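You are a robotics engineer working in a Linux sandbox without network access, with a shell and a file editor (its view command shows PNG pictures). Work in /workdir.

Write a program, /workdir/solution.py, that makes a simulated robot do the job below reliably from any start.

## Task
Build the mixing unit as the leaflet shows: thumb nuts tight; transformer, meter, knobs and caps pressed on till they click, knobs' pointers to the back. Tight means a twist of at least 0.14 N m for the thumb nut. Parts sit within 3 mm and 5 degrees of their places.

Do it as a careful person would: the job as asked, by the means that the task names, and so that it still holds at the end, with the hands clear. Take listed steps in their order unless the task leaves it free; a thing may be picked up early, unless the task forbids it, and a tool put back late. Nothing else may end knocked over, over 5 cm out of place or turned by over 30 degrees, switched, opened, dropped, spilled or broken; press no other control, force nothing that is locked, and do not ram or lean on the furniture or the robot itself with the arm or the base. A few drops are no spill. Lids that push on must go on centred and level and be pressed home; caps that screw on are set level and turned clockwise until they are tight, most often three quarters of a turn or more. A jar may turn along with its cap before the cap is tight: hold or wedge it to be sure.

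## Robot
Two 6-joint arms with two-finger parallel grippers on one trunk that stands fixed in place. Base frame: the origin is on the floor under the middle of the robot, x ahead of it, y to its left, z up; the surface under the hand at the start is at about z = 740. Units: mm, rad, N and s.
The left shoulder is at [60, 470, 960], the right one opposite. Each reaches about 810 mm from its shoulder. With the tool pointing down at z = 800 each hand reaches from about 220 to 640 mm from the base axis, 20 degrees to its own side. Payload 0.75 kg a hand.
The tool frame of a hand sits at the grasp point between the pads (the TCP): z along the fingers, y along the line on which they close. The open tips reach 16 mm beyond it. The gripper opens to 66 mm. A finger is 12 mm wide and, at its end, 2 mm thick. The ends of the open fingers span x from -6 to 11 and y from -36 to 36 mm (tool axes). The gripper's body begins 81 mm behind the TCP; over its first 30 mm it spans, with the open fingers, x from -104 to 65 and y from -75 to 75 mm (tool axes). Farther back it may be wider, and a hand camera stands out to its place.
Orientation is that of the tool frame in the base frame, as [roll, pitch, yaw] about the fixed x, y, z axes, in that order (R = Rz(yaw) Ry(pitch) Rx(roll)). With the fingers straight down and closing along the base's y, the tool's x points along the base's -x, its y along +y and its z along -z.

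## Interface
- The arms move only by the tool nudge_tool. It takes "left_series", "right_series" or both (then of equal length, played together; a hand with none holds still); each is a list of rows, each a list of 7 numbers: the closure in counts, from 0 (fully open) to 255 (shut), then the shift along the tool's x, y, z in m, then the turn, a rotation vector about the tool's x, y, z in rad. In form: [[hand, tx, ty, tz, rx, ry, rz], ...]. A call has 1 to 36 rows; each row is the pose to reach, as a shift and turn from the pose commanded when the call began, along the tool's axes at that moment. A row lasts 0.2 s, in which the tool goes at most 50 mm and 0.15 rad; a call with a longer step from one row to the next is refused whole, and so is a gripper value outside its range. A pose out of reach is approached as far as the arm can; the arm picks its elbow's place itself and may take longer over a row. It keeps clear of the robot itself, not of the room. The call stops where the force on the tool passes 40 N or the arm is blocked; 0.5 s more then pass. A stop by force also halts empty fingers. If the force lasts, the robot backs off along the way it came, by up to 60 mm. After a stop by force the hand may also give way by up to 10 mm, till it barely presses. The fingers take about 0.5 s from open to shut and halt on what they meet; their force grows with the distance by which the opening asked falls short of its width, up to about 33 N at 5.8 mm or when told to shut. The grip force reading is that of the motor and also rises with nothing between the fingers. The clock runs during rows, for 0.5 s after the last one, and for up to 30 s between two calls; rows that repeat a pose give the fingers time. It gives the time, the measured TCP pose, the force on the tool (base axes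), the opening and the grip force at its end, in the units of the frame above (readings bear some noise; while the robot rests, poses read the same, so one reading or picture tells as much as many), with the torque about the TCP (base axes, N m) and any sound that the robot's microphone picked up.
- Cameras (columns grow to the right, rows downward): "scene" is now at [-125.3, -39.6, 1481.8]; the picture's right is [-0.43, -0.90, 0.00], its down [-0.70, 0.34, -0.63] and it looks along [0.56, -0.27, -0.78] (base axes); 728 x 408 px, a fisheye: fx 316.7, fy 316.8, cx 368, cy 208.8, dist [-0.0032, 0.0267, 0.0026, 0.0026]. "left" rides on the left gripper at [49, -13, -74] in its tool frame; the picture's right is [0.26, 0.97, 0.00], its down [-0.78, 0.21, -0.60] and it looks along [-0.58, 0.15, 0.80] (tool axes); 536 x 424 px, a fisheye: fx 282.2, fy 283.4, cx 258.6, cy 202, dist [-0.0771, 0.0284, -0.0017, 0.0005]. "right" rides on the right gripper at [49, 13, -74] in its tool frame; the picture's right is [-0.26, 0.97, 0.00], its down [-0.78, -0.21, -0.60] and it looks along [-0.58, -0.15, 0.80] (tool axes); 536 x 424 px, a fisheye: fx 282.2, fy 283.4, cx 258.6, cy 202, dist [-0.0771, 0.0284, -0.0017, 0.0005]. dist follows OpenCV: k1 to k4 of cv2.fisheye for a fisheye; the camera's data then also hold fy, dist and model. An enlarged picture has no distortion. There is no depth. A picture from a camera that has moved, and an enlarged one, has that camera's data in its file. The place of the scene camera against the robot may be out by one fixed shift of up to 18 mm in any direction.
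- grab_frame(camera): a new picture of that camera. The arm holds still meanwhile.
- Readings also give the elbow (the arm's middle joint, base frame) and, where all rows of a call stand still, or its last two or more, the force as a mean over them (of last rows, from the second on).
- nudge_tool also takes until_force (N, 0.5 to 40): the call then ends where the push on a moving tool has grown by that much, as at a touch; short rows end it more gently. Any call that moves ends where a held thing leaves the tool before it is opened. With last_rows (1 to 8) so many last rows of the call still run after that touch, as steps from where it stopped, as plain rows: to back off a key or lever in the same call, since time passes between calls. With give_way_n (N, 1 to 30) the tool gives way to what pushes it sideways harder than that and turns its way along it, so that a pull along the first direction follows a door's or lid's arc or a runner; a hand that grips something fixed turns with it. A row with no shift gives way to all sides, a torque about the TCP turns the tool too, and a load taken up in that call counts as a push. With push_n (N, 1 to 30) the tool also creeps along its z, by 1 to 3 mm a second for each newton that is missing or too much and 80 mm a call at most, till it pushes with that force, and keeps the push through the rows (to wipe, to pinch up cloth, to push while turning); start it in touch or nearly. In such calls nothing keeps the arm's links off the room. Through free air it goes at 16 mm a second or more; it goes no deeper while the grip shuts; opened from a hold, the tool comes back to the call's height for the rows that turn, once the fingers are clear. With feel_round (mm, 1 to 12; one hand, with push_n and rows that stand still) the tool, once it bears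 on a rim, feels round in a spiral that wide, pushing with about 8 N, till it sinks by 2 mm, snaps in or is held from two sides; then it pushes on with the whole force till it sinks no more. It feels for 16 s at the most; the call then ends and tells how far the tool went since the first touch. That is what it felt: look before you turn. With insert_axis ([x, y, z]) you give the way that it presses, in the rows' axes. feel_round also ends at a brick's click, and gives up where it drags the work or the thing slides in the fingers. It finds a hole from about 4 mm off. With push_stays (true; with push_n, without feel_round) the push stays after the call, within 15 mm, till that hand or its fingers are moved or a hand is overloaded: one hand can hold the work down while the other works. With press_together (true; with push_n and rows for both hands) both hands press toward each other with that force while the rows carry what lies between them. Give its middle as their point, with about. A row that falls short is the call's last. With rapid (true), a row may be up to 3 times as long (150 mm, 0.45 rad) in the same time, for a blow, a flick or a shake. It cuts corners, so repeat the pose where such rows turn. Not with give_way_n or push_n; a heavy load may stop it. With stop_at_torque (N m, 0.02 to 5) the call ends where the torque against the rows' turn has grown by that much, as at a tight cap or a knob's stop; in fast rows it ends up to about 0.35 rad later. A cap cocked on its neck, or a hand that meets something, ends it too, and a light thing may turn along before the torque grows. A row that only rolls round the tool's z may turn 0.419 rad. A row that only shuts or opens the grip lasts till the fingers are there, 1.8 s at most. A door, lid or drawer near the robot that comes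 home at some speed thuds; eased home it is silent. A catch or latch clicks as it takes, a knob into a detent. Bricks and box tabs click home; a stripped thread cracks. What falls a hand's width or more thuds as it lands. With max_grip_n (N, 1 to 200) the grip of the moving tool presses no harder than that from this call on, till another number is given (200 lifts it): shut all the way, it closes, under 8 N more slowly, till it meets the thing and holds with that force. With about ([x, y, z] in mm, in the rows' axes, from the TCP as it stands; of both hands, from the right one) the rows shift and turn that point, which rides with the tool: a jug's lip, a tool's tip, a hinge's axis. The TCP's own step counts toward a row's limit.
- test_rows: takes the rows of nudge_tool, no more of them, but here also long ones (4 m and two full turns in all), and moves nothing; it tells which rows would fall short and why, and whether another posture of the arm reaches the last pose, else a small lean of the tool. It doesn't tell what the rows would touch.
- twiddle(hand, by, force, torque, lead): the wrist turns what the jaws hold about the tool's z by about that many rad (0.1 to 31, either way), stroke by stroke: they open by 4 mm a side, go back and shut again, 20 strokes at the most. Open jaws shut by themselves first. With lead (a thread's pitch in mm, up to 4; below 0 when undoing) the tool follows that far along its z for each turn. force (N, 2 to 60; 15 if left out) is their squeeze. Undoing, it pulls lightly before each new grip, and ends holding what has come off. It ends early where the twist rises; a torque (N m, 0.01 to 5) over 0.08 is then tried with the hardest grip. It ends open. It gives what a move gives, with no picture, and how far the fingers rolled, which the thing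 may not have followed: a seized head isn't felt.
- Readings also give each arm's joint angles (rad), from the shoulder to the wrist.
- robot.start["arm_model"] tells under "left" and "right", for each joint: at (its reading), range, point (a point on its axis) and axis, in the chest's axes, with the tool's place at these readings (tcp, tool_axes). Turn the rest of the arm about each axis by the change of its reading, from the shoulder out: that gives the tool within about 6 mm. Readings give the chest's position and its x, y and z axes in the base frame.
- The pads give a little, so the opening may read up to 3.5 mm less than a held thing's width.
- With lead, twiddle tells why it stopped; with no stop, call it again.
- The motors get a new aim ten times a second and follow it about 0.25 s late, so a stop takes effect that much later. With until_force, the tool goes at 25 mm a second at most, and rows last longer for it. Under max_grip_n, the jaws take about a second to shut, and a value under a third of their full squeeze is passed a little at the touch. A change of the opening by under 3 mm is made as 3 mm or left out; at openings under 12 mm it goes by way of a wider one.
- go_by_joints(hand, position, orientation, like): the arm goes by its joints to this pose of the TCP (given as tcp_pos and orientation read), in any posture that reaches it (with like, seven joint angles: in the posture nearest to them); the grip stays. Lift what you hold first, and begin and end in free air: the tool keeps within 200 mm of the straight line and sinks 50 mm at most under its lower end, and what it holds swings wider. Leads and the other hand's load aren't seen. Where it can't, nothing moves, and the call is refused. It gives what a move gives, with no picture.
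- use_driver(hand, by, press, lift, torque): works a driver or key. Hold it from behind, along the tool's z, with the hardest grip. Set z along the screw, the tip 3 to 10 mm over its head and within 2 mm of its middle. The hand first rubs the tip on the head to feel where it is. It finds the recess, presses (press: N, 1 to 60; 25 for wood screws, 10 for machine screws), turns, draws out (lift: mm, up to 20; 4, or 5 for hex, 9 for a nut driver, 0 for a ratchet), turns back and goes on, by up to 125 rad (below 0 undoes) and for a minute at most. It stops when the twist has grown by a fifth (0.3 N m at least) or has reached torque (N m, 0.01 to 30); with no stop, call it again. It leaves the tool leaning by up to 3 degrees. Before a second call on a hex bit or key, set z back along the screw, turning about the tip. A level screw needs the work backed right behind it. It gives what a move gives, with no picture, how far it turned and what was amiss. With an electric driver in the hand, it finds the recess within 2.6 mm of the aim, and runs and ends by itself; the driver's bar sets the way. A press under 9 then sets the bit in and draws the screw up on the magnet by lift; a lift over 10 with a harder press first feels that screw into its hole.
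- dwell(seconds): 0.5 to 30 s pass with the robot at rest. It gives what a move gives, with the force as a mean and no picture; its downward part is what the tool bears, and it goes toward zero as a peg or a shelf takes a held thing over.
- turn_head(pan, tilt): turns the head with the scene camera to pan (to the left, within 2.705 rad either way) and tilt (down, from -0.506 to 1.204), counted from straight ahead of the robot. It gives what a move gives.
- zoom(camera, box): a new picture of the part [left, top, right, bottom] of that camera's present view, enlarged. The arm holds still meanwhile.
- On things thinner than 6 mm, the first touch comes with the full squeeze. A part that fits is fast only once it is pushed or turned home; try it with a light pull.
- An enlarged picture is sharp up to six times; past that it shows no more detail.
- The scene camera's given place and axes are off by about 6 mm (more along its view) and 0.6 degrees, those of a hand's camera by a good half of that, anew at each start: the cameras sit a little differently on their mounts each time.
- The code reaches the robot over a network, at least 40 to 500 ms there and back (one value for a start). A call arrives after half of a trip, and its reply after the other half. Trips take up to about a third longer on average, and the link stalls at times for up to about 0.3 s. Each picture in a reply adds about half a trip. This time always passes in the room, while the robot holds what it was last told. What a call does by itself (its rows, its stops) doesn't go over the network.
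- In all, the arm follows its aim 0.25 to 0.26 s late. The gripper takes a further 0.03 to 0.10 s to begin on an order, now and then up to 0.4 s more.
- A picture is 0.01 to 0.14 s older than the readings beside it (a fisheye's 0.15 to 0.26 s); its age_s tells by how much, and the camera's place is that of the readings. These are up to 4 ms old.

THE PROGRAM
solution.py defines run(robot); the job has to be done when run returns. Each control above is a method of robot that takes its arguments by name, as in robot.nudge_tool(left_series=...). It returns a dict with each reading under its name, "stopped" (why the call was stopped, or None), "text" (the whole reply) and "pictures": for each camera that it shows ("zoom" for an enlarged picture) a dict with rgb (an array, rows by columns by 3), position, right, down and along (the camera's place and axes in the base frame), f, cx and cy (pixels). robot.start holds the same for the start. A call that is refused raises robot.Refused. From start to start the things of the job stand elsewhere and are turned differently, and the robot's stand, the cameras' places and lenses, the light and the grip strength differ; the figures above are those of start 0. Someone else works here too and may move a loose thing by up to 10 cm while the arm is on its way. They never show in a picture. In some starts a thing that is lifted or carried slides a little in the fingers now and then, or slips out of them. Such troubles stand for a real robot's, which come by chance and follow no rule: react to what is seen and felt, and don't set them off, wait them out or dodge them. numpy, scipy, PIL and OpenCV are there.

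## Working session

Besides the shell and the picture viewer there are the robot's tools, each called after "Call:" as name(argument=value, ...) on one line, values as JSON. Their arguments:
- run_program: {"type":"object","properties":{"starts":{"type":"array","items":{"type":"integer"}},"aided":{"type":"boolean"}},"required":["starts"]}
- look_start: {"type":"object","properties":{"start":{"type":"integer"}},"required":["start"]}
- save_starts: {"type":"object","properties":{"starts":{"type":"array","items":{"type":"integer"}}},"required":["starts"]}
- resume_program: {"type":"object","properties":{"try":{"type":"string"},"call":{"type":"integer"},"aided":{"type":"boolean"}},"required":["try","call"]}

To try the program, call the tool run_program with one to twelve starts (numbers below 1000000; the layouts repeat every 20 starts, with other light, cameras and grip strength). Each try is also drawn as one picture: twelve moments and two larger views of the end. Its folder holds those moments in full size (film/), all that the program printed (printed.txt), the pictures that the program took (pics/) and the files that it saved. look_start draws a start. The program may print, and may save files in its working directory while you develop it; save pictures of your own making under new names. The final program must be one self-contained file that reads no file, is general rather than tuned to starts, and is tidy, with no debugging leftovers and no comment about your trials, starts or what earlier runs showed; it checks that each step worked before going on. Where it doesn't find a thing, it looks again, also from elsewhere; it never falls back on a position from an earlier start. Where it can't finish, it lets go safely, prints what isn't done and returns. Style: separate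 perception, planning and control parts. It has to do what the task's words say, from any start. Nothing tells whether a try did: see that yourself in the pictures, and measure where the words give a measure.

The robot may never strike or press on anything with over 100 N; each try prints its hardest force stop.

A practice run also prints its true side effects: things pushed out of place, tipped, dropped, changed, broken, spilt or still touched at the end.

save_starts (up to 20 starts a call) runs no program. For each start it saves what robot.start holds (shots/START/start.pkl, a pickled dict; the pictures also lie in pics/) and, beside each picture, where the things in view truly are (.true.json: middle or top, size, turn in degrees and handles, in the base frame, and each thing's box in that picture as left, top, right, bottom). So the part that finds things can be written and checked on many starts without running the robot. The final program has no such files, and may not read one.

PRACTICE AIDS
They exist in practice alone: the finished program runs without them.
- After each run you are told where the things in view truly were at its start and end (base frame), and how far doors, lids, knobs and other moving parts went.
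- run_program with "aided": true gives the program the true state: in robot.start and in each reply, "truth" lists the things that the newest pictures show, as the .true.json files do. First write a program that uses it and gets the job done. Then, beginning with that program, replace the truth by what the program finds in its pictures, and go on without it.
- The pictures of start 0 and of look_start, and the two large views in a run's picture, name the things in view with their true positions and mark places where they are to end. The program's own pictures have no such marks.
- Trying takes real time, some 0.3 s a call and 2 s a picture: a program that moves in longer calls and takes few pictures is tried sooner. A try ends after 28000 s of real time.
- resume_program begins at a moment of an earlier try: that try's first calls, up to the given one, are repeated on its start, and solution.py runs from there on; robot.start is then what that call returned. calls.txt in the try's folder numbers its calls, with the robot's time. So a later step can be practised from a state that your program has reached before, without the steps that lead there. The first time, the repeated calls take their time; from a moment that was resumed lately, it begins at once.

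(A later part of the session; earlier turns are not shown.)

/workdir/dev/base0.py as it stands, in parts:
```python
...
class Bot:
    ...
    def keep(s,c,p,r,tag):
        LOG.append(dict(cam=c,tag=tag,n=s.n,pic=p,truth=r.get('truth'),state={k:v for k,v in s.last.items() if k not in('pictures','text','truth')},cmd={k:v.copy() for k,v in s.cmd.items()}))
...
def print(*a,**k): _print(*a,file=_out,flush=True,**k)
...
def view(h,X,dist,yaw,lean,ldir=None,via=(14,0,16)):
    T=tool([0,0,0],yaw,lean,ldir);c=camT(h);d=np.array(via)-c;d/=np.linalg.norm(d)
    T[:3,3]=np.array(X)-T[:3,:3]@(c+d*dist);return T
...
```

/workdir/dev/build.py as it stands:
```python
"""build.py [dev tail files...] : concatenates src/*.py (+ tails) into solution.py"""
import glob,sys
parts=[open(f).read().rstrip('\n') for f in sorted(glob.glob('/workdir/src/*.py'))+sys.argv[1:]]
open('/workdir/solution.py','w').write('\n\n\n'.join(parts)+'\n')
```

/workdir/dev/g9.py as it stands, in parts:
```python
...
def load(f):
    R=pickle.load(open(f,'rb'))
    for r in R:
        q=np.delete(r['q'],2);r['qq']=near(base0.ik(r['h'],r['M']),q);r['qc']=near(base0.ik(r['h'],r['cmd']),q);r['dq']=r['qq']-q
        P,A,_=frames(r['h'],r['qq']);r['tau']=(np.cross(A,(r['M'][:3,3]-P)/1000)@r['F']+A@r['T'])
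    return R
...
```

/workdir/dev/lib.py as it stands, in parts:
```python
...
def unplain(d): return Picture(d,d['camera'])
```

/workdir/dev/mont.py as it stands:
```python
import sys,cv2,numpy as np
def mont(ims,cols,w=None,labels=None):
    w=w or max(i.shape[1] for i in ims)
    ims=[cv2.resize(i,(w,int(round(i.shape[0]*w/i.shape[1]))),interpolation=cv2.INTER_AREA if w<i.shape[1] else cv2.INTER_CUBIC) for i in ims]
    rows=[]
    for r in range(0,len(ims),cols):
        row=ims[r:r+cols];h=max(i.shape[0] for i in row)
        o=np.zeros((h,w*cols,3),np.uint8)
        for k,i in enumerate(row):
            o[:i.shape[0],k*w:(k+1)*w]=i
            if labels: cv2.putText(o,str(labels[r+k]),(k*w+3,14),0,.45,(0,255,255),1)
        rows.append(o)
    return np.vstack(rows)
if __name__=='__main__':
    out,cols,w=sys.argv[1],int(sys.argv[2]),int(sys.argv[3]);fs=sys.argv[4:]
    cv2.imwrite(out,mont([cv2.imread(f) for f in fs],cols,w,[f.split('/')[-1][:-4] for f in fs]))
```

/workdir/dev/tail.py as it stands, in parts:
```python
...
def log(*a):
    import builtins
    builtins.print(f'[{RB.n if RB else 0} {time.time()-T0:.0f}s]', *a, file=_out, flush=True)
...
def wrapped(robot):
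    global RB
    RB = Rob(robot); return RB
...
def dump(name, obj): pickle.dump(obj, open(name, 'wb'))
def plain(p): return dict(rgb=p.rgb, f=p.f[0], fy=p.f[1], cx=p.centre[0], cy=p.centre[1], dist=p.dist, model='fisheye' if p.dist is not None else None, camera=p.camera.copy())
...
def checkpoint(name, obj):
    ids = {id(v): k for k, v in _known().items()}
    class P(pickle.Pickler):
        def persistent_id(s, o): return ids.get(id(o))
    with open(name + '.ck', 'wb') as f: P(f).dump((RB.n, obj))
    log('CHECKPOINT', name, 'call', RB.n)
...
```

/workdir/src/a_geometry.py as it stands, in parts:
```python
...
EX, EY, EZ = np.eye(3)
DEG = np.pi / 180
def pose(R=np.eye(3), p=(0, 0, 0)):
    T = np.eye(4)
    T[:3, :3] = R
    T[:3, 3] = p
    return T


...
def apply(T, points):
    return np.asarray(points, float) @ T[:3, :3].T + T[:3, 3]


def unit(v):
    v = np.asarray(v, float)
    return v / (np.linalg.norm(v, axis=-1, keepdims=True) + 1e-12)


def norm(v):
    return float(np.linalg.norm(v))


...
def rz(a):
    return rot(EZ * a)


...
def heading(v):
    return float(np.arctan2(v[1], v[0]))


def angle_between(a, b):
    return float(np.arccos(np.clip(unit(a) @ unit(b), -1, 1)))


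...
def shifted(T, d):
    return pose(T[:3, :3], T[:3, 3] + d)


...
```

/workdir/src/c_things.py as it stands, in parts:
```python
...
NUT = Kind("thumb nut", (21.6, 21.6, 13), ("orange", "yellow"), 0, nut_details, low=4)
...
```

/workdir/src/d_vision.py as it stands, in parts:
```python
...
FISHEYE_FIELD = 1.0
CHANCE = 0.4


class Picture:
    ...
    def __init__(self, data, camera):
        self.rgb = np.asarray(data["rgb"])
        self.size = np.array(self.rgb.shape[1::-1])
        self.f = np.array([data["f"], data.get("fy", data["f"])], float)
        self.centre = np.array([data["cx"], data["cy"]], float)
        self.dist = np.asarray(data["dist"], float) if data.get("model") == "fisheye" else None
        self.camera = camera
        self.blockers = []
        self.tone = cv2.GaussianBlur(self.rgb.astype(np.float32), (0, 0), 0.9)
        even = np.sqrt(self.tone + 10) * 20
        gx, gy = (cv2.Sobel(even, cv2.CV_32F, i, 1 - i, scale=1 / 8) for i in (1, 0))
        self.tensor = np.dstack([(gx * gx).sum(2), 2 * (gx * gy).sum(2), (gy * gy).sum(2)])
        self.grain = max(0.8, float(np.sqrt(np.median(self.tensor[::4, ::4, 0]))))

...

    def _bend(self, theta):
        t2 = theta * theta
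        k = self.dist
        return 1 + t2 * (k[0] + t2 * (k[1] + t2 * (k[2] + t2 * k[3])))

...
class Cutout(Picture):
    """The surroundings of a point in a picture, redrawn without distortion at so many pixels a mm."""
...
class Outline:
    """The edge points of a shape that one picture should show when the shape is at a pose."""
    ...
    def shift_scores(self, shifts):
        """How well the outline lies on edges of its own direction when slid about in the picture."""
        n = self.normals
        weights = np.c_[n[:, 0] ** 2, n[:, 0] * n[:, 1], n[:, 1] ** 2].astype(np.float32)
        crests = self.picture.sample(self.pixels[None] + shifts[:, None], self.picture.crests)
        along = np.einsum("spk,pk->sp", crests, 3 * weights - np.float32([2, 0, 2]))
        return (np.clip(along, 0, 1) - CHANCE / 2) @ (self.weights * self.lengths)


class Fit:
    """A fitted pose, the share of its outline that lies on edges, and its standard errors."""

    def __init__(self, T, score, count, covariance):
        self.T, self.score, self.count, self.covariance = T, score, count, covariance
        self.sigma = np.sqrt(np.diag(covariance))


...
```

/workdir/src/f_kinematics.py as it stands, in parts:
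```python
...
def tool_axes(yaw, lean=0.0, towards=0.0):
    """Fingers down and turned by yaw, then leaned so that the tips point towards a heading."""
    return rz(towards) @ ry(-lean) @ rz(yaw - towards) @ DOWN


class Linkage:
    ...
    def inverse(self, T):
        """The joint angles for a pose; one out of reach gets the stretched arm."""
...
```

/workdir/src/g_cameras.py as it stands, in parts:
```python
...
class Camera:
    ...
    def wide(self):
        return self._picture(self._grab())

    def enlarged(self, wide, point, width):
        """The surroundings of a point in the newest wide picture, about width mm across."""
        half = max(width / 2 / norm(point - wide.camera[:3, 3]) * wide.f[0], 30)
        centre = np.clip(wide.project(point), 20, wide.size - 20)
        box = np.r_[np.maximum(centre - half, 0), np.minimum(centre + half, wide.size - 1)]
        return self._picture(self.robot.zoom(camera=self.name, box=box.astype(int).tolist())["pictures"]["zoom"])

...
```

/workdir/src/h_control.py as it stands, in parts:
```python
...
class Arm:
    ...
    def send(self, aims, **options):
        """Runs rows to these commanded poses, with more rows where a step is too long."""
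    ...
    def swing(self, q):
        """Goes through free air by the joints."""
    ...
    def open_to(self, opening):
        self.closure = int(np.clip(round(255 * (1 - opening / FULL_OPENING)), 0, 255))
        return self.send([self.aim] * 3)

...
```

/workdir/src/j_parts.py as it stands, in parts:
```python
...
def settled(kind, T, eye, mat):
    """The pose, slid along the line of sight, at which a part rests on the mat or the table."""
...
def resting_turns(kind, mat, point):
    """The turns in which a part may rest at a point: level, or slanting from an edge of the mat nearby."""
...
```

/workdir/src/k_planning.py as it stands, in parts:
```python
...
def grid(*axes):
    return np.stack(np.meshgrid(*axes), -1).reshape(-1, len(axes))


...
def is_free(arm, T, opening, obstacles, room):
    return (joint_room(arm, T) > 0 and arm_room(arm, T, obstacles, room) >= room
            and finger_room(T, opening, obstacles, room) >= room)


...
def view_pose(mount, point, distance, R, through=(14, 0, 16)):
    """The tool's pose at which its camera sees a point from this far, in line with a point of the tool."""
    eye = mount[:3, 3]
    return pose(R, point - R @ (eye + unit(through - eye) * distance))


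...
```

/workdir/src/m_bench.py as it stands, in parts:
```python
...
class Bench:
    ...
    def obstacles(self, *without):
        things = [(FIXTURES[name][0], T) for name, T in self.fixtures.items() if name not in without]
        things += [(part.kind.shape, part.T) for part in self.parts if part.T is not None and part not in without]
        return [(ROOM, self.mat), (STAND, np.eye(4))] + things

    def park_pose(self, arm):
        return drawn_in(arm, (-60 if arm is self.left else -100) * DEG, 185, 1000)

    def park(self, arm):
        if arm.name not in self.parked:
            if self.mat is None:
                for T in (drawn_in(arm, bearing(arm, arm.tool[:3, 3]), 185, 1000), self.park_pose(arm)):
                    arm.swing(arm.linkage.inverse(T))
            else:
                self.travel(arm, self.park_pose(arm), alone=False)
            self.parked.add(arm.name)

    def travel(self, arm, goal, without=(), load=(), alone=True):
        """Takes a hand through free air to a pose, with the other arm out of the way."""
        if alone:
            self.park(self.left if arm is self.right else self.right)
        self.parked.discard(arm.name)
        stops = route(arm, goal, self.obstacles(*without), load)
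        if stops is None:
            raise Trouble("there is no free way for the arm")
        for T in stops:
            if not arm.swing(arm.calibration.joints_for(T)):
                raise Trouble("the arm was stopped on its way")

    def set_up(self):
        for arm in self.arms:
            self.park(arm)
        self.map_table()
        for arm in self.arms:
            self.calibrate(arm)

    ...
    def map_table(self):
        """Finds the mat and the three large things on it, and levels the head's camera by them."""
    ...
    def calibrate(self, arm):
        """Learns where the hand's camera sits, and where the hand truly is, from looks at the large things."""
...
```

View /tmp/r17.png

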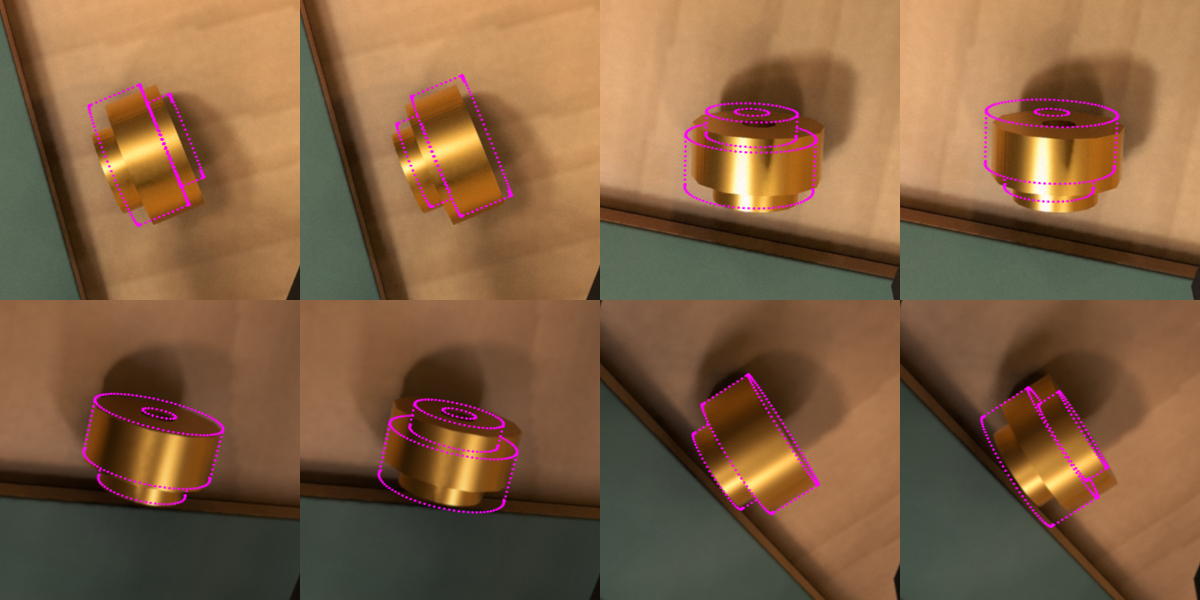

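```bash
cd /workdir && python3 - <<'E'
p='src/d_vision.py';s=open(p).read()
old=s[s.index("        even = np.sqrt(self.tone + 10) * 20"):s.index("    def _bend(")]
new='''        self.even = np.sqrt(self.tone + 10) * 20
        slope = np.linalg.norm(self.even[::4, 2::4] - self.even[::4, :-2:4], axis=2) / 2
        self.grain = max(0.8, float(np.median(slope)))

    @cached_property
    def crests(self):
        """For each direction of an edge, how near each pixel is to the crest of one, 0 to 1."""
        offsets = np.dstack(np.meshgrid(*[np.arange(-4.0, 5)] * 2))
        strengths, tops = [], []
        for normal in np.arange(DIRECTIONS) * np.pi / DIRECTIONS:
            across, along = np.moveaxis(offsets @ rz(normal)[:2, :2], 2, 0)
            kernel = across * np.exp(-across ** 2 / 1.0 - along ** 2 / 10)
            slope = cv2.filter2D(self.even, -1, kernel / (kernel * across).sum())
            strengths.append(np.sqrt(cv2.transform(slope * slope, np.ones((1, 3)))))
            tops.append(cv2.dilate(strengths[-1], np.uint8((np.abs(along) < 0.6) & (np.abs(across) < 1.6))))
        strengths = np.array(strengths)
        crest = (strengths > 0.92 * np.array(tops)) & (strengths > 0.85 * strengths.max(0))
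        sureness = crest * np.sqrt(np.clip((strengths / self.grain - 1.5) / 10, 0, 1))
        return np.array([cv2.GaussianBlur(cv2.dilate(layer, np.ones((3, 3))), (0, 0), 1.2) for layer in sureness])

'''
s=s.replace(old,new)
old=s[s.index("        n = self.normals\n"):s.index("class Fit:")]
new='''        layer = np.round(np.arctan2(*self.normals.T[::-1]) / np.pi * DIRECTIONS).astype(int) % DIRECTIONS
        x, y = (np.clip(np.round(self.pixels[:, i] + shifts[:, i, None]).astype(int), 0, self.picture.size[i] - 1)
                for i in (0, 1))
        return (self.picture.crests[layer, y, x] - CHANCE / 2) @ (self.weights * self.lengths)


'''
s=s.replace(old,new)
s=s.replace("CHANCE = 0.4\n","DIRECTIONS = 12\nCHANCE = 0.4\n")
open(p,'w').write(s)
E
cat > dev/h4.py <<'E'
exec(open('/workdir/dev/lib.py').read())
for sc_ in (1.6,2.4,3.2):
  for s,i in ((31,17),(31,18),(46,14),(46,15)):
    k=pickle.load(open(f'/workdir/runs/010_start{s}/keep.pkl','rb'));v=k['views'][i]
    p=unplain(v['zoom']);pt=v['X']+(3,-2,0);t0=time.time();view=Cutout(p,pt,76,sc_);view.crests;t1=time.time();mat=k['mat'];kind=NUT
    steps = np.arange(-8, 8.1, 0.8) * view.scale;shifts = grid(steps, steps);out=[]
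    for R in resting_turns(kind, mat, pt):
        T = settled(kind, pose(R, pt - R @ kind.middle), view.camera[:3, 3], mat)
        o = Outline(kind.plain, T, view);sc=o.shift_scores(shifts);out.append((round(sc.max()),round(angle_between(R[:,2],EZ)/DEG),round(heading(R[:,2])/DEG)))
    print(sc_,sorted(out)[::-1][:8],round(t1-t0,2),round(time.time()-t1,2))
E
cd dev && python3 h4.py
```

```text
1.6 [(47, 0, 0), (43, 18, 90), (38, 127, 75), (36, 90, -78), (36, 52, -90), (36, 38, 90), (34, 124, 60), (33, 120, 47)] 0.01 0.03
1.6 [(50, 0, 0), (47, 38, 90), (34, 90, -78), (34, 72, -90), (34, 18, 90), (31, 101, 14), (30, 108, 25), (30, 84, -17)] 0.01 0.03
1.6 [(41, 0, 0), (40, 18, 90), (39, 38, 90), (38, 79, -14), (35, 90, 6), (35, 90, -6), (35, 88, -6), (35, 84, -17)] 0.01 0.04
1.6 [(42, 86, -5), (40, 90, -6), (40, 88, -6), (40, 79, -14), (38, 101, 14), (38, 95, 17), (37, 84, -17), (36, 108, 77)] 0.01 0.03
2.4 [(40, 0, 0), (36, 90, -78), (34, 38, 90), (34, 18, 90), (32, 95, 17), (31, 127, 75), (30, 93, 5), (30, 92, 6)] 0.02 0.03
2.4 [(39, 38, 90), (38, 90, -78), (38, 0, 0), (34, 72, -90), (29, 90, 6), (28, 101, 14), (28, 18, 90), (27, 72, -77)] 0.02 0.03
2.4 [(38, 18, 90), (36, 90, -90), (34, 86, -5), (34, 0, 0), (33, 88, -6), (32, 79, -14), (32, 38, 90), (30, 92, 6)] 0.01 0.03
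2.4 [(37, 108, 77), (35, 90, -90), (34, 86, -5), (32, 88, -6), (32, 79, -14), (32, 72, -90), (29, 90, -6), (27, 120, 47)] 0.01 0.03
3.2 [(33, 90, -78), (31, 95, 17), (30, 0, 0), (29, 92, 6), (28, 93, 5), (28, 38, 90), (28, 18, 90), (27, 101, 14)] 0.03 0.03
3.2 [(32, 90, -78), (30, 72, -90), (29, 38, 90), (29, 0, 0), (26, 101, 14), (26, 90, 6), (25, 88, -6), (22, 72, -77)] 0.03 0.03
3.2 [(34, 90, -90), (30, 86, -5), (30, 18, 90), (29, 88, -6), (29, 79, -14), (28, 0, 0), (26, 90, -6), (24, 38, 90)] 0.02 0.03
3.2 [(30, 108, 77), (30, 90, -90), (28, 86, -5), (28, 72, -90), (26, 90, -6), (26, 79, -14), (25, 88, -6), (24, 120, 47)] 0.03 0.04
```

```bash
cd /workdir && python3 - <<'E'
p='src/m_bench.py';s=open(p).read()
old=s[s.index("    def park(self, arm):"):s.index("    def travel(")]
new='''    def park(self, arm):
        if arm.name not in self.parked:
            self.travel(arm, self.park_pose(arm), alone=False)
            self.parked.add(arm.name)

    def draw_back(self):
        """Clears the head's view before anything is known: first straight back from the walls, then in."""
        for arm in (self.right, self.left):
            arm.send([shifted(arm.aim, (-120, 15 * arm.linkage.sense, 0))])
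            arm.swing(arm.linkage.inverse(self.park_pose(arm)))
            self.parked.add(arm.name)

'''
s=s.replace(old,new)
s=s.replace('''        for arm in self.arms:
            self.park(arm)
        self.map_table()''','''        self.draw_back()
        self.map_table()''')
open(p,'w').write(s)
E
cat > dev/e8.py <<'E'
def run(robot):
    robot = wrapped(robot); b = Bench(robot)
    b.draw_back()
    tiles = b.map_table(); keep = dict(tiles=[plain(p) for p in tiles], mat=b.mat, fixtures=b.fixtures, views=[], sweeps=[], joints=[a.joints for a in b.arms])
    all_truth = {(t['name'], tuple(t['centre'])): t for t in robot.start['truth']}
    def more(): all_truth.update({(t['name'], tuple(t['centre'])): t for t in robot.lasttruth})
    w = b.head.wide()
    for y in (-350, 150, 400):
        b.head.enlarged(w, apply(b.mat, (-90, y, 0)), 300); more()
    keep['truth'] = list(all_truth.values())
    for arm in b.arms: b.calibrate(arm)
    b.park(b.right)
    checkpoint('setup', b)
    tb = [t for t in keep['truth'] if t['name'] == 'circuit board'][0]; tp = [t for t in keep['truth'] if t['name'] == 'mixing unit panel'][0]
    a = (np.array(tb['centre']) * (1, 1, 0), np.array(tp['centre']) * (1, 1, 0)); c = (b.fixtures['board'][:3, 3] * (1, 1, 0), b.fixtures['panel'][:3, 3] * (1, 1, 0))
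    R = rz(heading(c[1] - c[0]) - heading(a[1] - a[0])); W = pose(R, c[0] - R @ a[0]); keep['W'] = W
    rng = np.random.default_rng(int(tb['centre'][0] + tb['centre'][1]))
    def look(X, dist, width, want=None):
        arm = b.left if X[1] > -20 else b.right; cam = b.camera[arm.name]; best = None
        for _ in range(600):
            T = view_pose(cam.mount, X, dist, tool_axes(rng.uniform(-np.pi, np.pi), rng.uniform(0, .5), rng.uniform(-np.pi, np.pi)), (30, 0, 16) if dist > 200 else (14, 0, 16))
            d = unit(apply(T, cam.mount[:3, 3]) - X); c = angle_between(d, EZ if want is None else want)
            if (best is None or c < best[0]) and T[2, 3] > 800 and is_free(arm, T, 66, b.obstacles(), 18): best = (c, T)
        if best is None: log('no view', X); return None
        try: b.travel(arm, best[1])
        except Exception as e: log('ERR', repr(e)); return None
        if arm.opening < 60: arm.open_to(66)
        w = cam.wide(); z = cam.enlarged(w, X, width)
        return dict(X=X, wide=plain(w), zoom=plain(z), tool=arm.tool, opening=arm.opening, truth=robot.lasttruth)
    for y in (-400, 400):
        v = look(apply(b.mat, (-110, y, 0)), 260, 260); more()
        if v: keep['sweeps'].append(v)
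    todo = [t for t in all_truth.values() if t['name'] in ('thumb nut', 'gain knob', 'fader cap', 'level meter', 'copper transformer', 'master knob')]
    for t in sorted(todo, key=lambda t: -t['centre'][1]):
        X = apply(W, t['centre'])
        if not t['tilt'] and t['name'] in ('thumb nut', 'gain knob', 'fader cap'): continue
        ax = rz(t['yaw'] * DEG) @ EY
        for want in ([unit(ax + EZ), unit(EZ - ax)] if t['tilt'] > 60 else [None]):
            v = look(X, 140, 75, want)
            if v: keep['views'].append(dict(v, t=t))
    keep['all'] = list(all_truth.values())
    dump('keep.pkl', keep); log('done')
E
python3 dev/build.py dev/tail.py dev/e8.py
```

```text
(no output)
```

Call:
run_program(starts=[100,101,103,106,116,119], aided=true)

```text
start 100: the program ran to its end; ended at 128 s after 127 calls; force stops 0; side effects: none; picture: runs/011_start100/film.png
truly, at the start (base frame, mm): circuit board middle [534.0, -43.0, 771.0], turned -90.0 degrees; mixing unit panel middle [529.0, -648.0, 766.0], turned -90.0 degrees; copper transformer middle [417.0, -36.0, 760.0], turned 88.0 degrees; level meter middle [297.0, 103.0, 757.0], turned -176.0 degrees; gain knob middle [349.0, -784.0, 756.0], turned -118.0 degrees; fader cap middle [309.0, -694.0, 755.0], turned 131.0 degrees; thumb nut middle [348.0, 78.0, 754.0], turned 77.0 degrees; gain knob middle [350.0, -646.0, 756.0], turned -29.0 degrees; fader cap middle [340.0, -536.0, 755.0], turned -75.0 degrees; thumb nut middle [318.0, -101.0, 754.0], turned -154.0 degrees; gain knob middle [306.0, -810.0, 750.0], turned 0.0 degrees; fader cap middle [416.0, -798.0, 752.0], turned -160.0 degrees; thumb nut middle [405.0, 90.0, 754.0], turned -175.0 degrees; gain knob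 middle [391.0, -692.0, 756.0], turned 2.0 degrees; fader cap middle [297.0, -589.0, 755.0], turned -91.0 degrees; thumb nut middle [375.0, 37.0, 754.0], turned 69.0 degrees
truly, at the end (base frame, mm): circuit board middle [534.0, -43.0, 771.0], turned -90.0 degrees; mixing unit panel middle [529.0, -648.0, 766.0], turned -90.0 degrees; copper transformer middle [417.0, -36.0, 760.0], turned 88.0 degrees; level meter middle [297.0, 103.0, 757.0], turned -176.0 degrees; gain knob middle [349.0, -784.0, 756.0], turned -118.0 degrees; fader cap middle [309.0, -694.0, 755.0], turned 131.0 degrees; thumb nut middle [348.0, 78.0, 754.0], turned 77.0 degrees; gain knob middle [350.0, -646.0, 756.0], turned -29.0 degrees; fader cap middle [340.0, -536.0, 755.0], turned -75.0 degrees; thumb nut middle [318.0, -101.0, 754.0], turned -154.0 degrees; gain knob middle [306.0, -810.0, 750.0], turned 0.0 degrees; fader cap middle [416.0, -798.0, 752.0], turned -160.0 degrees; thumb nut middle [405.0, 90.0, 754.0], turned -175.0 degrees; gain knob middle [391.0, -692.0, 756.0], turned 2.0 degrees; fader cap middle [297.0, -589.0, 755.0], turned -91.0 degrees; thumb nut middle [375.0, 37.0, 754.0], turned 69.0 degrees
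truly, parts that move: teal mailer front wall turns from 90 (shut) to 0 (open) degrees: 0 at the start, 0 to 0 on the way, 0 at the end

start 101: the program ran to its end; ended at 189 s after 152 calls; force stops 0; side effects: none; picture: runs/011_start101/film.png
truly, at the start (base frame, mm): circuit board middle [534.0, 57.0, 771.0], turned -90.0 degrees; mixing unit panel middle [529.0, -548.0, 766.0], turned -90.0 degrees; copper transformer middle [443.0, 221.0, 751.0], turned 2.0 degrees; level meter middle [358.0, 116.0, 760.0], turned 151.0 degrees; gain knob middle [292.0, -702.0, 748.0], turned -14.0 degrees; fader cap middle [373.0, -670.0, 755.0], turned 38.0 degrees; thumb nut middle [389.0, 204.0, 750.0], turned -175.0 degrees; gain knob middle [273.0, -499.0, 750.0], turned -97.0 degrees; fader cap middle [346.0, -622.0, 755.0], turned -11.0 degrees; thumb nut middle [395.0, 23.0, 754.0], turned 8.0 degrees; gain knob middle [332.0, -469.0, 756.0], turned -132.0 degrees; fader cap middle [387.0, -439.0, 755.0], turned 117.0 degrees; thumb nut middle [296.0, 85.0, 754.0], turned -162.0 degrees; gain knob middle [301.0, -657.0, 756.0], turned 135.0 degrees; fader cap middle [410.0, -487.0, 755.0], turned -146.0 degrees; thumb nut middle [317.0, -38.0, 754.0], turned 67.0 degrees
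truly, at the end (base frame, mm): circuit board middle [534.0, 57.0, 771.0], turned -90.0 degrees; mixing unit panel middle [529.0, -548.0, 766.0], turned -90.0 degrees; copper transformer middle [443.0, 221.0, 751.0], turned 2.0 degrees; level meter middle [358.0, 116.0, 760.0], turned 151.0 degrees; gain knob middle [292.0, -702.0, 748.0], turned -14.0 degrees; fader cap middle [373.0, -670.0, 755.0], turned 38.0 degrees; thumb nut middle [389.0, 204.0, 750.0], turned -175.0 degrees; gain knob middle [273.0, -499.0, 750.0], turned -97.0 degrees; fader cap middle [346.0, -622.0, 755.0], turned -11.0 degrees; thumb nut middle [395.0, 23.0, 754.0], turned 8.0 degrees; gain knob middle [332.0, -469.0, 756.0], turned -132.0 degrees; fader cap middle [387.0, -439.0, 755.0], turned 117.0 degrees; thumb nut middle [296.0, 85.0, 754.0], turned -162.0 degrees; gain knob middle [301.0, -657.0, 756.0], turned 135.0 degrees; fader cap middle [410.0, -487.0, 755.0], turned -146.0 degrees; thumb nut middle [317.0, -38.0, 754.0], turned 67.0 degrees

start 103: the program ran to its end; ended at 174 s after 127 calls; force stops 0; side effects: none; picture: runs/011_start103/film.png
truly, at the start (base frame, mm): circuit board middle [534.0, 107.0, 771.0], turned -90.0 degrees; mixing unit panel middle [529.0, -498.0, 766.0], turned -90.0 degrees; copper transformer middle [349.0, 260.0, 751.0], turned -1.0 degrees; level meter middle [386.0, 104.0, 760.0], turned -3.0 degrees; gain knob middle [358.0, -445.0, 756.0], turned -38.0 degrees; fader cap middle [298.0, -498.0, 755.0], turned 117.0 degrees; thumb nut middle [426.0, 149.0, 754.0], turned 133.0 degrees; gain knob middle [414.0, -394.0, 756.0], turned -178.0 degrees; fader cap middle [305.0, -612.0, 755.0], turned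 -131.0 degrees; thumb nut middle [382.0, 195.0, 754.0], turned 58.0 degrees; gain knob middle [390.0, -633.0, 756.0], turned -141.0 degrees; fader cap middle [315.0, -552.0, 755.0], turned 113.0 degrees; thumb nut middle [385.0, 57.0, 754.0], turned 28.0 degrees; gain knob middle [347.0, -506.0, 756.0], turned -57.0 degrees; fader cap middle [331.0, -398.0, 755.0], turned -101.0 degrees; thumb nut middle [315.0, 155.0, 754.0], turned 148.0 degrees
truly, at the end (base frame, mm): circuit board middle [534.0, 107.0, 771.0], turned -90.0 degrees; mixing unit panel middle [529.0, -498.0, 766.0], turned -90.0 degrees; copper transformer middle [349.0, 260.0, 751.0], turned -1.0 degrees; level meter middle [386.0, 104.0, 760.0], turned -3.0 degrees; gain knob middle [358.0, -445.0, 756.0], turned -38.0 degrees; fader cap middle [298.0, -498.0, 755.0], turned 117.0 degrees; thumb nut middle [426.0, 149.0, 754.0], turned 133.0 degrees; fader cap middle [305.0, -612.0, 755.0], turned -131.0 degrees; thumb nut middle [382.0, 195.0, 754.0], turned 58.0 degrees; gain knob middle [390.0, -633.0, 756.0], turned -141.0 degrees; fader cap middle [315.0, -552.0, 755.0], turned 113.0 degrees; thumb nut middle [385.0, 57.0, 754.0], turned 28.0 degrees; fader cap middle [331.0, -398.0, 755.0], turned -101.0 degrees; thumb nut middle [315.0, 155.0, 754.0], turned 148.0 degrees; master knob middle [391.0, -22.0, 756.0], turned 67.0 degrees; teal mailer front wall middle [326.0, -13.0, 601.0], turned to 0.0 degrees (shut 90.0, open 0.0)
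truly, parts that move: teal mailer front wall turns from 90 (shut) to 0 (open) degrees: 0 at the start, 0 to 0 on the way, 0 at the end

start 106: the program ran to its end; ended at 128 s after 132 calls; force stops 0; side effects: none; picture: runs/011_start106/film.png
truly, at the start (base frame, mm): circuit board middle [534.0, -43.0, 771.0], turned -90.0 degrees; mixing unit panel middle [529.0, -648.0, 766.0], turned -90.0 degrees; copper transformer middle [296.0, -14.0, 760.0], turned 95.0 degrees; level meter middle [445.0, 99.0, 758.0], turned -153.0 degrees; gain knob middle [270.0, -790.0, 750.0], turned 113.0 degrees; fader cap middle [379.0, -658.0, 755.0], turned -107.0 degrees; thumb nut middle [424.0, -54.0, 754.0], turned 115.0 degrees; gain knob middle [389.0, -533.0, 756.0], turned -98.0 degrees; fader cap middle [404.0, -776.0, 755.0], turned 10.0 degrees; thumb nut middle [510.0, 103.0, 750.0], turned 178.0 degrees; gain knob middle [303.0, -677.0, 756.0], turned 69.0 degrees; fader cap middle [384.0, -727.0, 755.0], turned -124.0 degrees; thumb nut middle [372.0, -57.0, 754.0], turned -65.0 degrees; gain knob middle [340.0, -604.0, 756.0], turned -128.0 degrees; fader cap middle [294.0, -544.0, 755.0], turned 129.0 degrees; thumb nut middle [381.0, 52.0, 754.0], turned 46.0 degrees
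truly, at the end (base frame, mm): circuit board middle [534.0, -43.0, 771.0], turned -90.0 degrees; mixing unit panel middle [529.0, -648.0, 766.0], turned -90.0 degrees; copper transformer middle [296.0, -14.0, 760.0], turned 95.0 degrees; level meter middle [445.0, 99.0, 758.0], turned -153.0 degrees; gain knob middle [270.0, -790.0, 750.0], turned 113.0 degrees; fader cap middle [379.0, -658.0, 755.0], turned -107.0 degrees; thumb nut middle [424.0, -54.0, 754.0], turned 115.0 degrees; fader cap middle [404.0, -776.0, 755.0], turned 10.0 degrees; gain knob middle [303.0, -677.0, 756.0], turned 69.0 degrees; fader cap middle [384.0, -727.0, 755.0], turned -124.0 degrees; thumb nut middle [372.0, -57.0, 754.0], turned -65.0 degrees; gain knob middle [340.0, -604.0, 756.0], turned -128.0 degrees; fader cap middle [294.0, -544.0, 755.0], turned 129.0 degrees; thumb nut middle [381.0, 52.0, 754.0], turned 46.0 degrees; master knob middle [386.0, -176.0, 756.0], turned 62.0 degrees; kit board middle [469.0, -563.0, 604.0], turned -90.0 degrees

start 116: the program ran to its end; ended at 189 s after 137 calls; force stops 0; side effects: none; picture: runs/011_start116/film.png
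truly, at the start (base frame, mm): circuit board middle [584.0, 57.0, 771.0], turned -90.0 degrees; mixing unit panel middle [579.0, -548.0, 766.0], turned -90.0 degrees; copper transformer middle [423.0, 184.0, 760.0], turned -52.0 degrees; level meter middle [478.0, 189.0, 760.0], turned -9.0 degrees; gain knob middle [423.0, -577.0, 756.0], turned 14.0 degrees; fader cap middle [396.0, -630.0, 755.0], turned -79.0 degrees; thumb nut middle [359.0, 158.0, 754.0], turned 131.0 degrees; gain knob middle [439.0, -433.0, 756.0], turned -98.0 degrees; fader cap middle [323.0, -554.0, 747.0], turned -36.0 degrees; thumb nut middle [340.0, 36.0, 754.0], turned 125.0 degrees; gain knob middle [454.0, -656.0, 756.0], turned 95.0 degrees; fader cap middle [377.0, -707.0, 747.0], turned -113.0 degrees; thumb nut middle [412.0, 39.0, 754.0], turned 31.0 degrees; gain knob middle [375.0, -568.0, 756.0], turned -135.0 degrees; fader cap middle [354.0, -433.0, 755.0], turned -128.0 degrees; thumb nut middle [483.0, 70.0, 754.0], turned 95.0 degrees
truly, at the end (base frame, mm): circuit board middle [584.0, 57.0, 771.0], turned -90.0 degrees; mixing unit panel middle [579.0, -548.0, 766.0], turned -90.0 degrees; copper transformer middle [423.0, 184.0, 760.0], turned -52.0 degrees; level meter middle [478.0, 189.0, 760.0], turned -9.0 degrees; gain knob middle [423.0, -577.0, 756.0], turned 14.0 degrees; fader cap middle [396.0, -630.0, 755.0], turned -79.0 degrees; thumb nut middle [359.0, 158.0, 754.0], turned 131.0 degrees; fader cap middle [323.0, -554.0, 747.0], turned -36.0 degrees; thumb nut middle [340.0, 36.0, 754.0], turned 125.0 degrees; gain knob middle [454.0, -656.0, 756.0], turned 95.0 degrees; fader cap middle [377.0, -707.0, 747.0], turned -113.0 degrees; thumb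 nut middle [412.0, 39.0, 754.0], turned 31.0 degrees; gain knob middle [375.0, -568.0, 756.0], turned -135.0 degrees; fader cap middle [354.0, -433.0, 755.0], turned -128.0 degrees; thumb nut middle [483.0, 70.0, 754.0], turned 95.0 degrees; master knob middle [437.0, -73.0, 756.0], turned 29.0 degrees

start 119: the program ran to its end; ended at 133 s after 131 calls; force stops 0; side effects: none; picture: runs/011_start119/film.png
truly, at the start (base frame, mm): circuit board middle [534.0, 107.0, 771.0], turned -90.0 degrees; mixing unit panel middle [529.0, -498.0, 766.0], turned -90.0 degrees; copper transformer middle [305.0, 48.0, 760.0], turned 118.0 degrees; level meter middle [312.0, 249.0, 758.0], turned 160.0 degrees; gain knob middle [332.0, -616.0, 756.0], turned -147.0 degrees; fader cap middle [417.0, -648.0, 752.0], turned 6.0 degrees; thumb nut middle [416.0, 124.0, 754.0], turned 170.0 degrees; gain knob middle [379.0, -501.0, 756.0], turned 86.0 degrees; fader cap middle [398.0, -569.0, 755.0], turned 40.0 degrees; thumb nut middle [512.0, 240.0, 754.0], turned 124.0 degrees; gain knob middle [267.0, -516.0, 750.0], turned -92.0 degrees; fader cap middle [349.0, -558.0, 755.0], turned 114.0 degrees; thumb nut middle [357.0, 88.0, 754.0], turned -179.0 degrees; gain knob middle [296.0, -461.0, 756.0], turned -60.0 degrees; fader cap middle [296.0, -406.0, 755.0], turned 84.0 degrees; thumb nut middle [332.0, 194.0, 754.0], turned -44.0 degrees
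truly, at the end (base frame, mm): circuit board middle [534.0, 107.0, 771.0], turned -90.0 degrees; mixing unit panel middle [529.0, -498.0, 766.0], turned -90.0 degrees; copper transformer middle [305.0, 48.0, 760.0], turned 118.0 degrees; level meter middle [312.0, 249.0, 758.0], turned 160.0 degrees; gain knob middle [332.0, -616.0, 756.0], turned -147.0 degrees; fader cap middle [417.0, -648.0, 752.0], turned 6.0 degrees; thumb nut middle [416.0, 124.0, 754.0], turned 170.0 degrees; gain knob middle [379.0, -501.0, 756.0], turned 86.0 degrees; fader cap middle [398.0, -569.0, 755.0], turned 40.0 degrees; thumb nut middle [512.0, 240.0, 754.0], turned 124.0 degrees; gain knob middle [267.0, -516.0, 750.0], turned -92.0 degrees; fader cap middle [349.0, -558.0, 755.0], turned 114.0 degrees; thumb nut middle [357.0, 88.0, 754.0], turned -179.0 degrees; gain knob middle [296.0, -461.0, 756.0], turned -60.0 degrees; fader cap middle [296.0, -406.0, 755.0], turned 84.0 degrees; thumb nut middle [332.0, 194.0, 754.0], turned -44.0 degrees
```

```bash
cd /workdir && grep -h -E "ERR|no view" runs/011*/out.txt; cat > dev/h1.py <<'E'
exec(open('/workdir/dev/lib.py').read())
ims=[];lab=[]
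for s in (100,101,103,106,116,119):
    k=pickle.load(open(f'/workdir/runs/011_start{s}/keep.pkl','rb'))
    for i,v in enumerate(k['views']):
        ims.append(v['zoom']['rgb'][60:-60,60:-60,::-1].copy());lab.append(f'{s}:{i}')
cv2.imwrite('/tmp/r18.png',mont(ims,9,180,lab))
E
cd dev && python3 h1.py
```

```text
[114 106s] ERR Trouble('there is no free way for the arm')
```

View /tmp/r18.png

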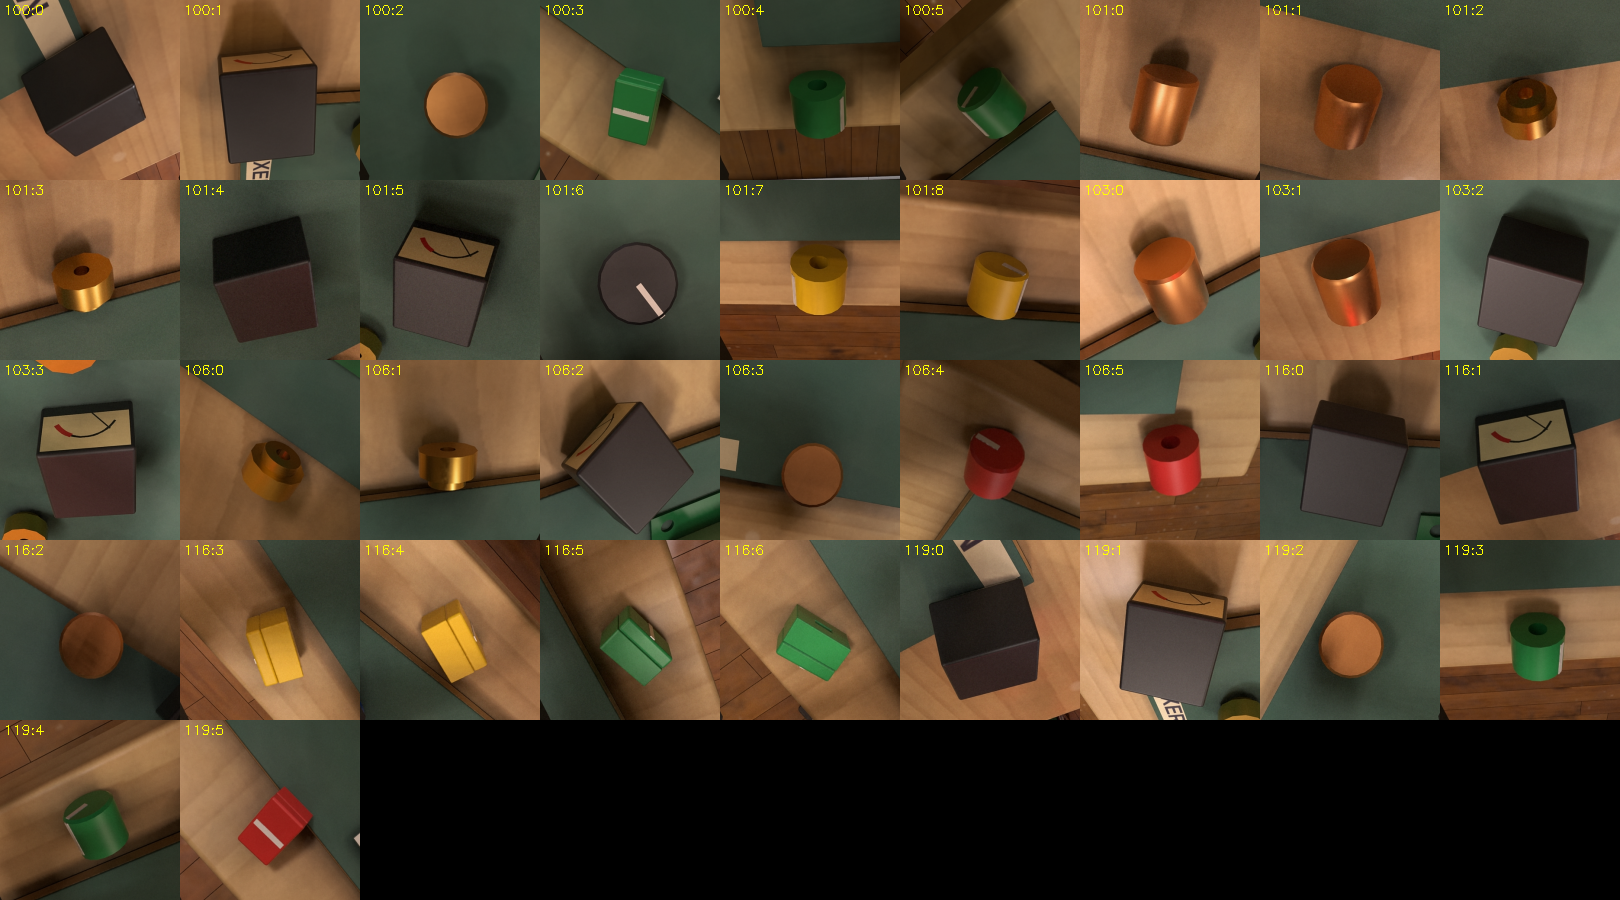

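```bash
cd /workdir && cat > dev/h2.py <<'E'
exec(open('/workdir/dev/lib.py').read())
ims=[pickle.load(open(f'/workdir/runs/011_start{s}/keep.pkl','rb'))['views'][i]['zoom']['rgb'][m:-m,m:-m,::-1].copy() for s,i,m in [(103,3,100),(101,0,150),(101,1,150),(116,6,160),(101,6,150),(103,0,140),(103,1,140),(101,8,160)]]
cv2.imwrite('/tmp/r19.png',mont(ims,4,380))
E
cd dev && python3 h2.py
```

```text
(no output)
```

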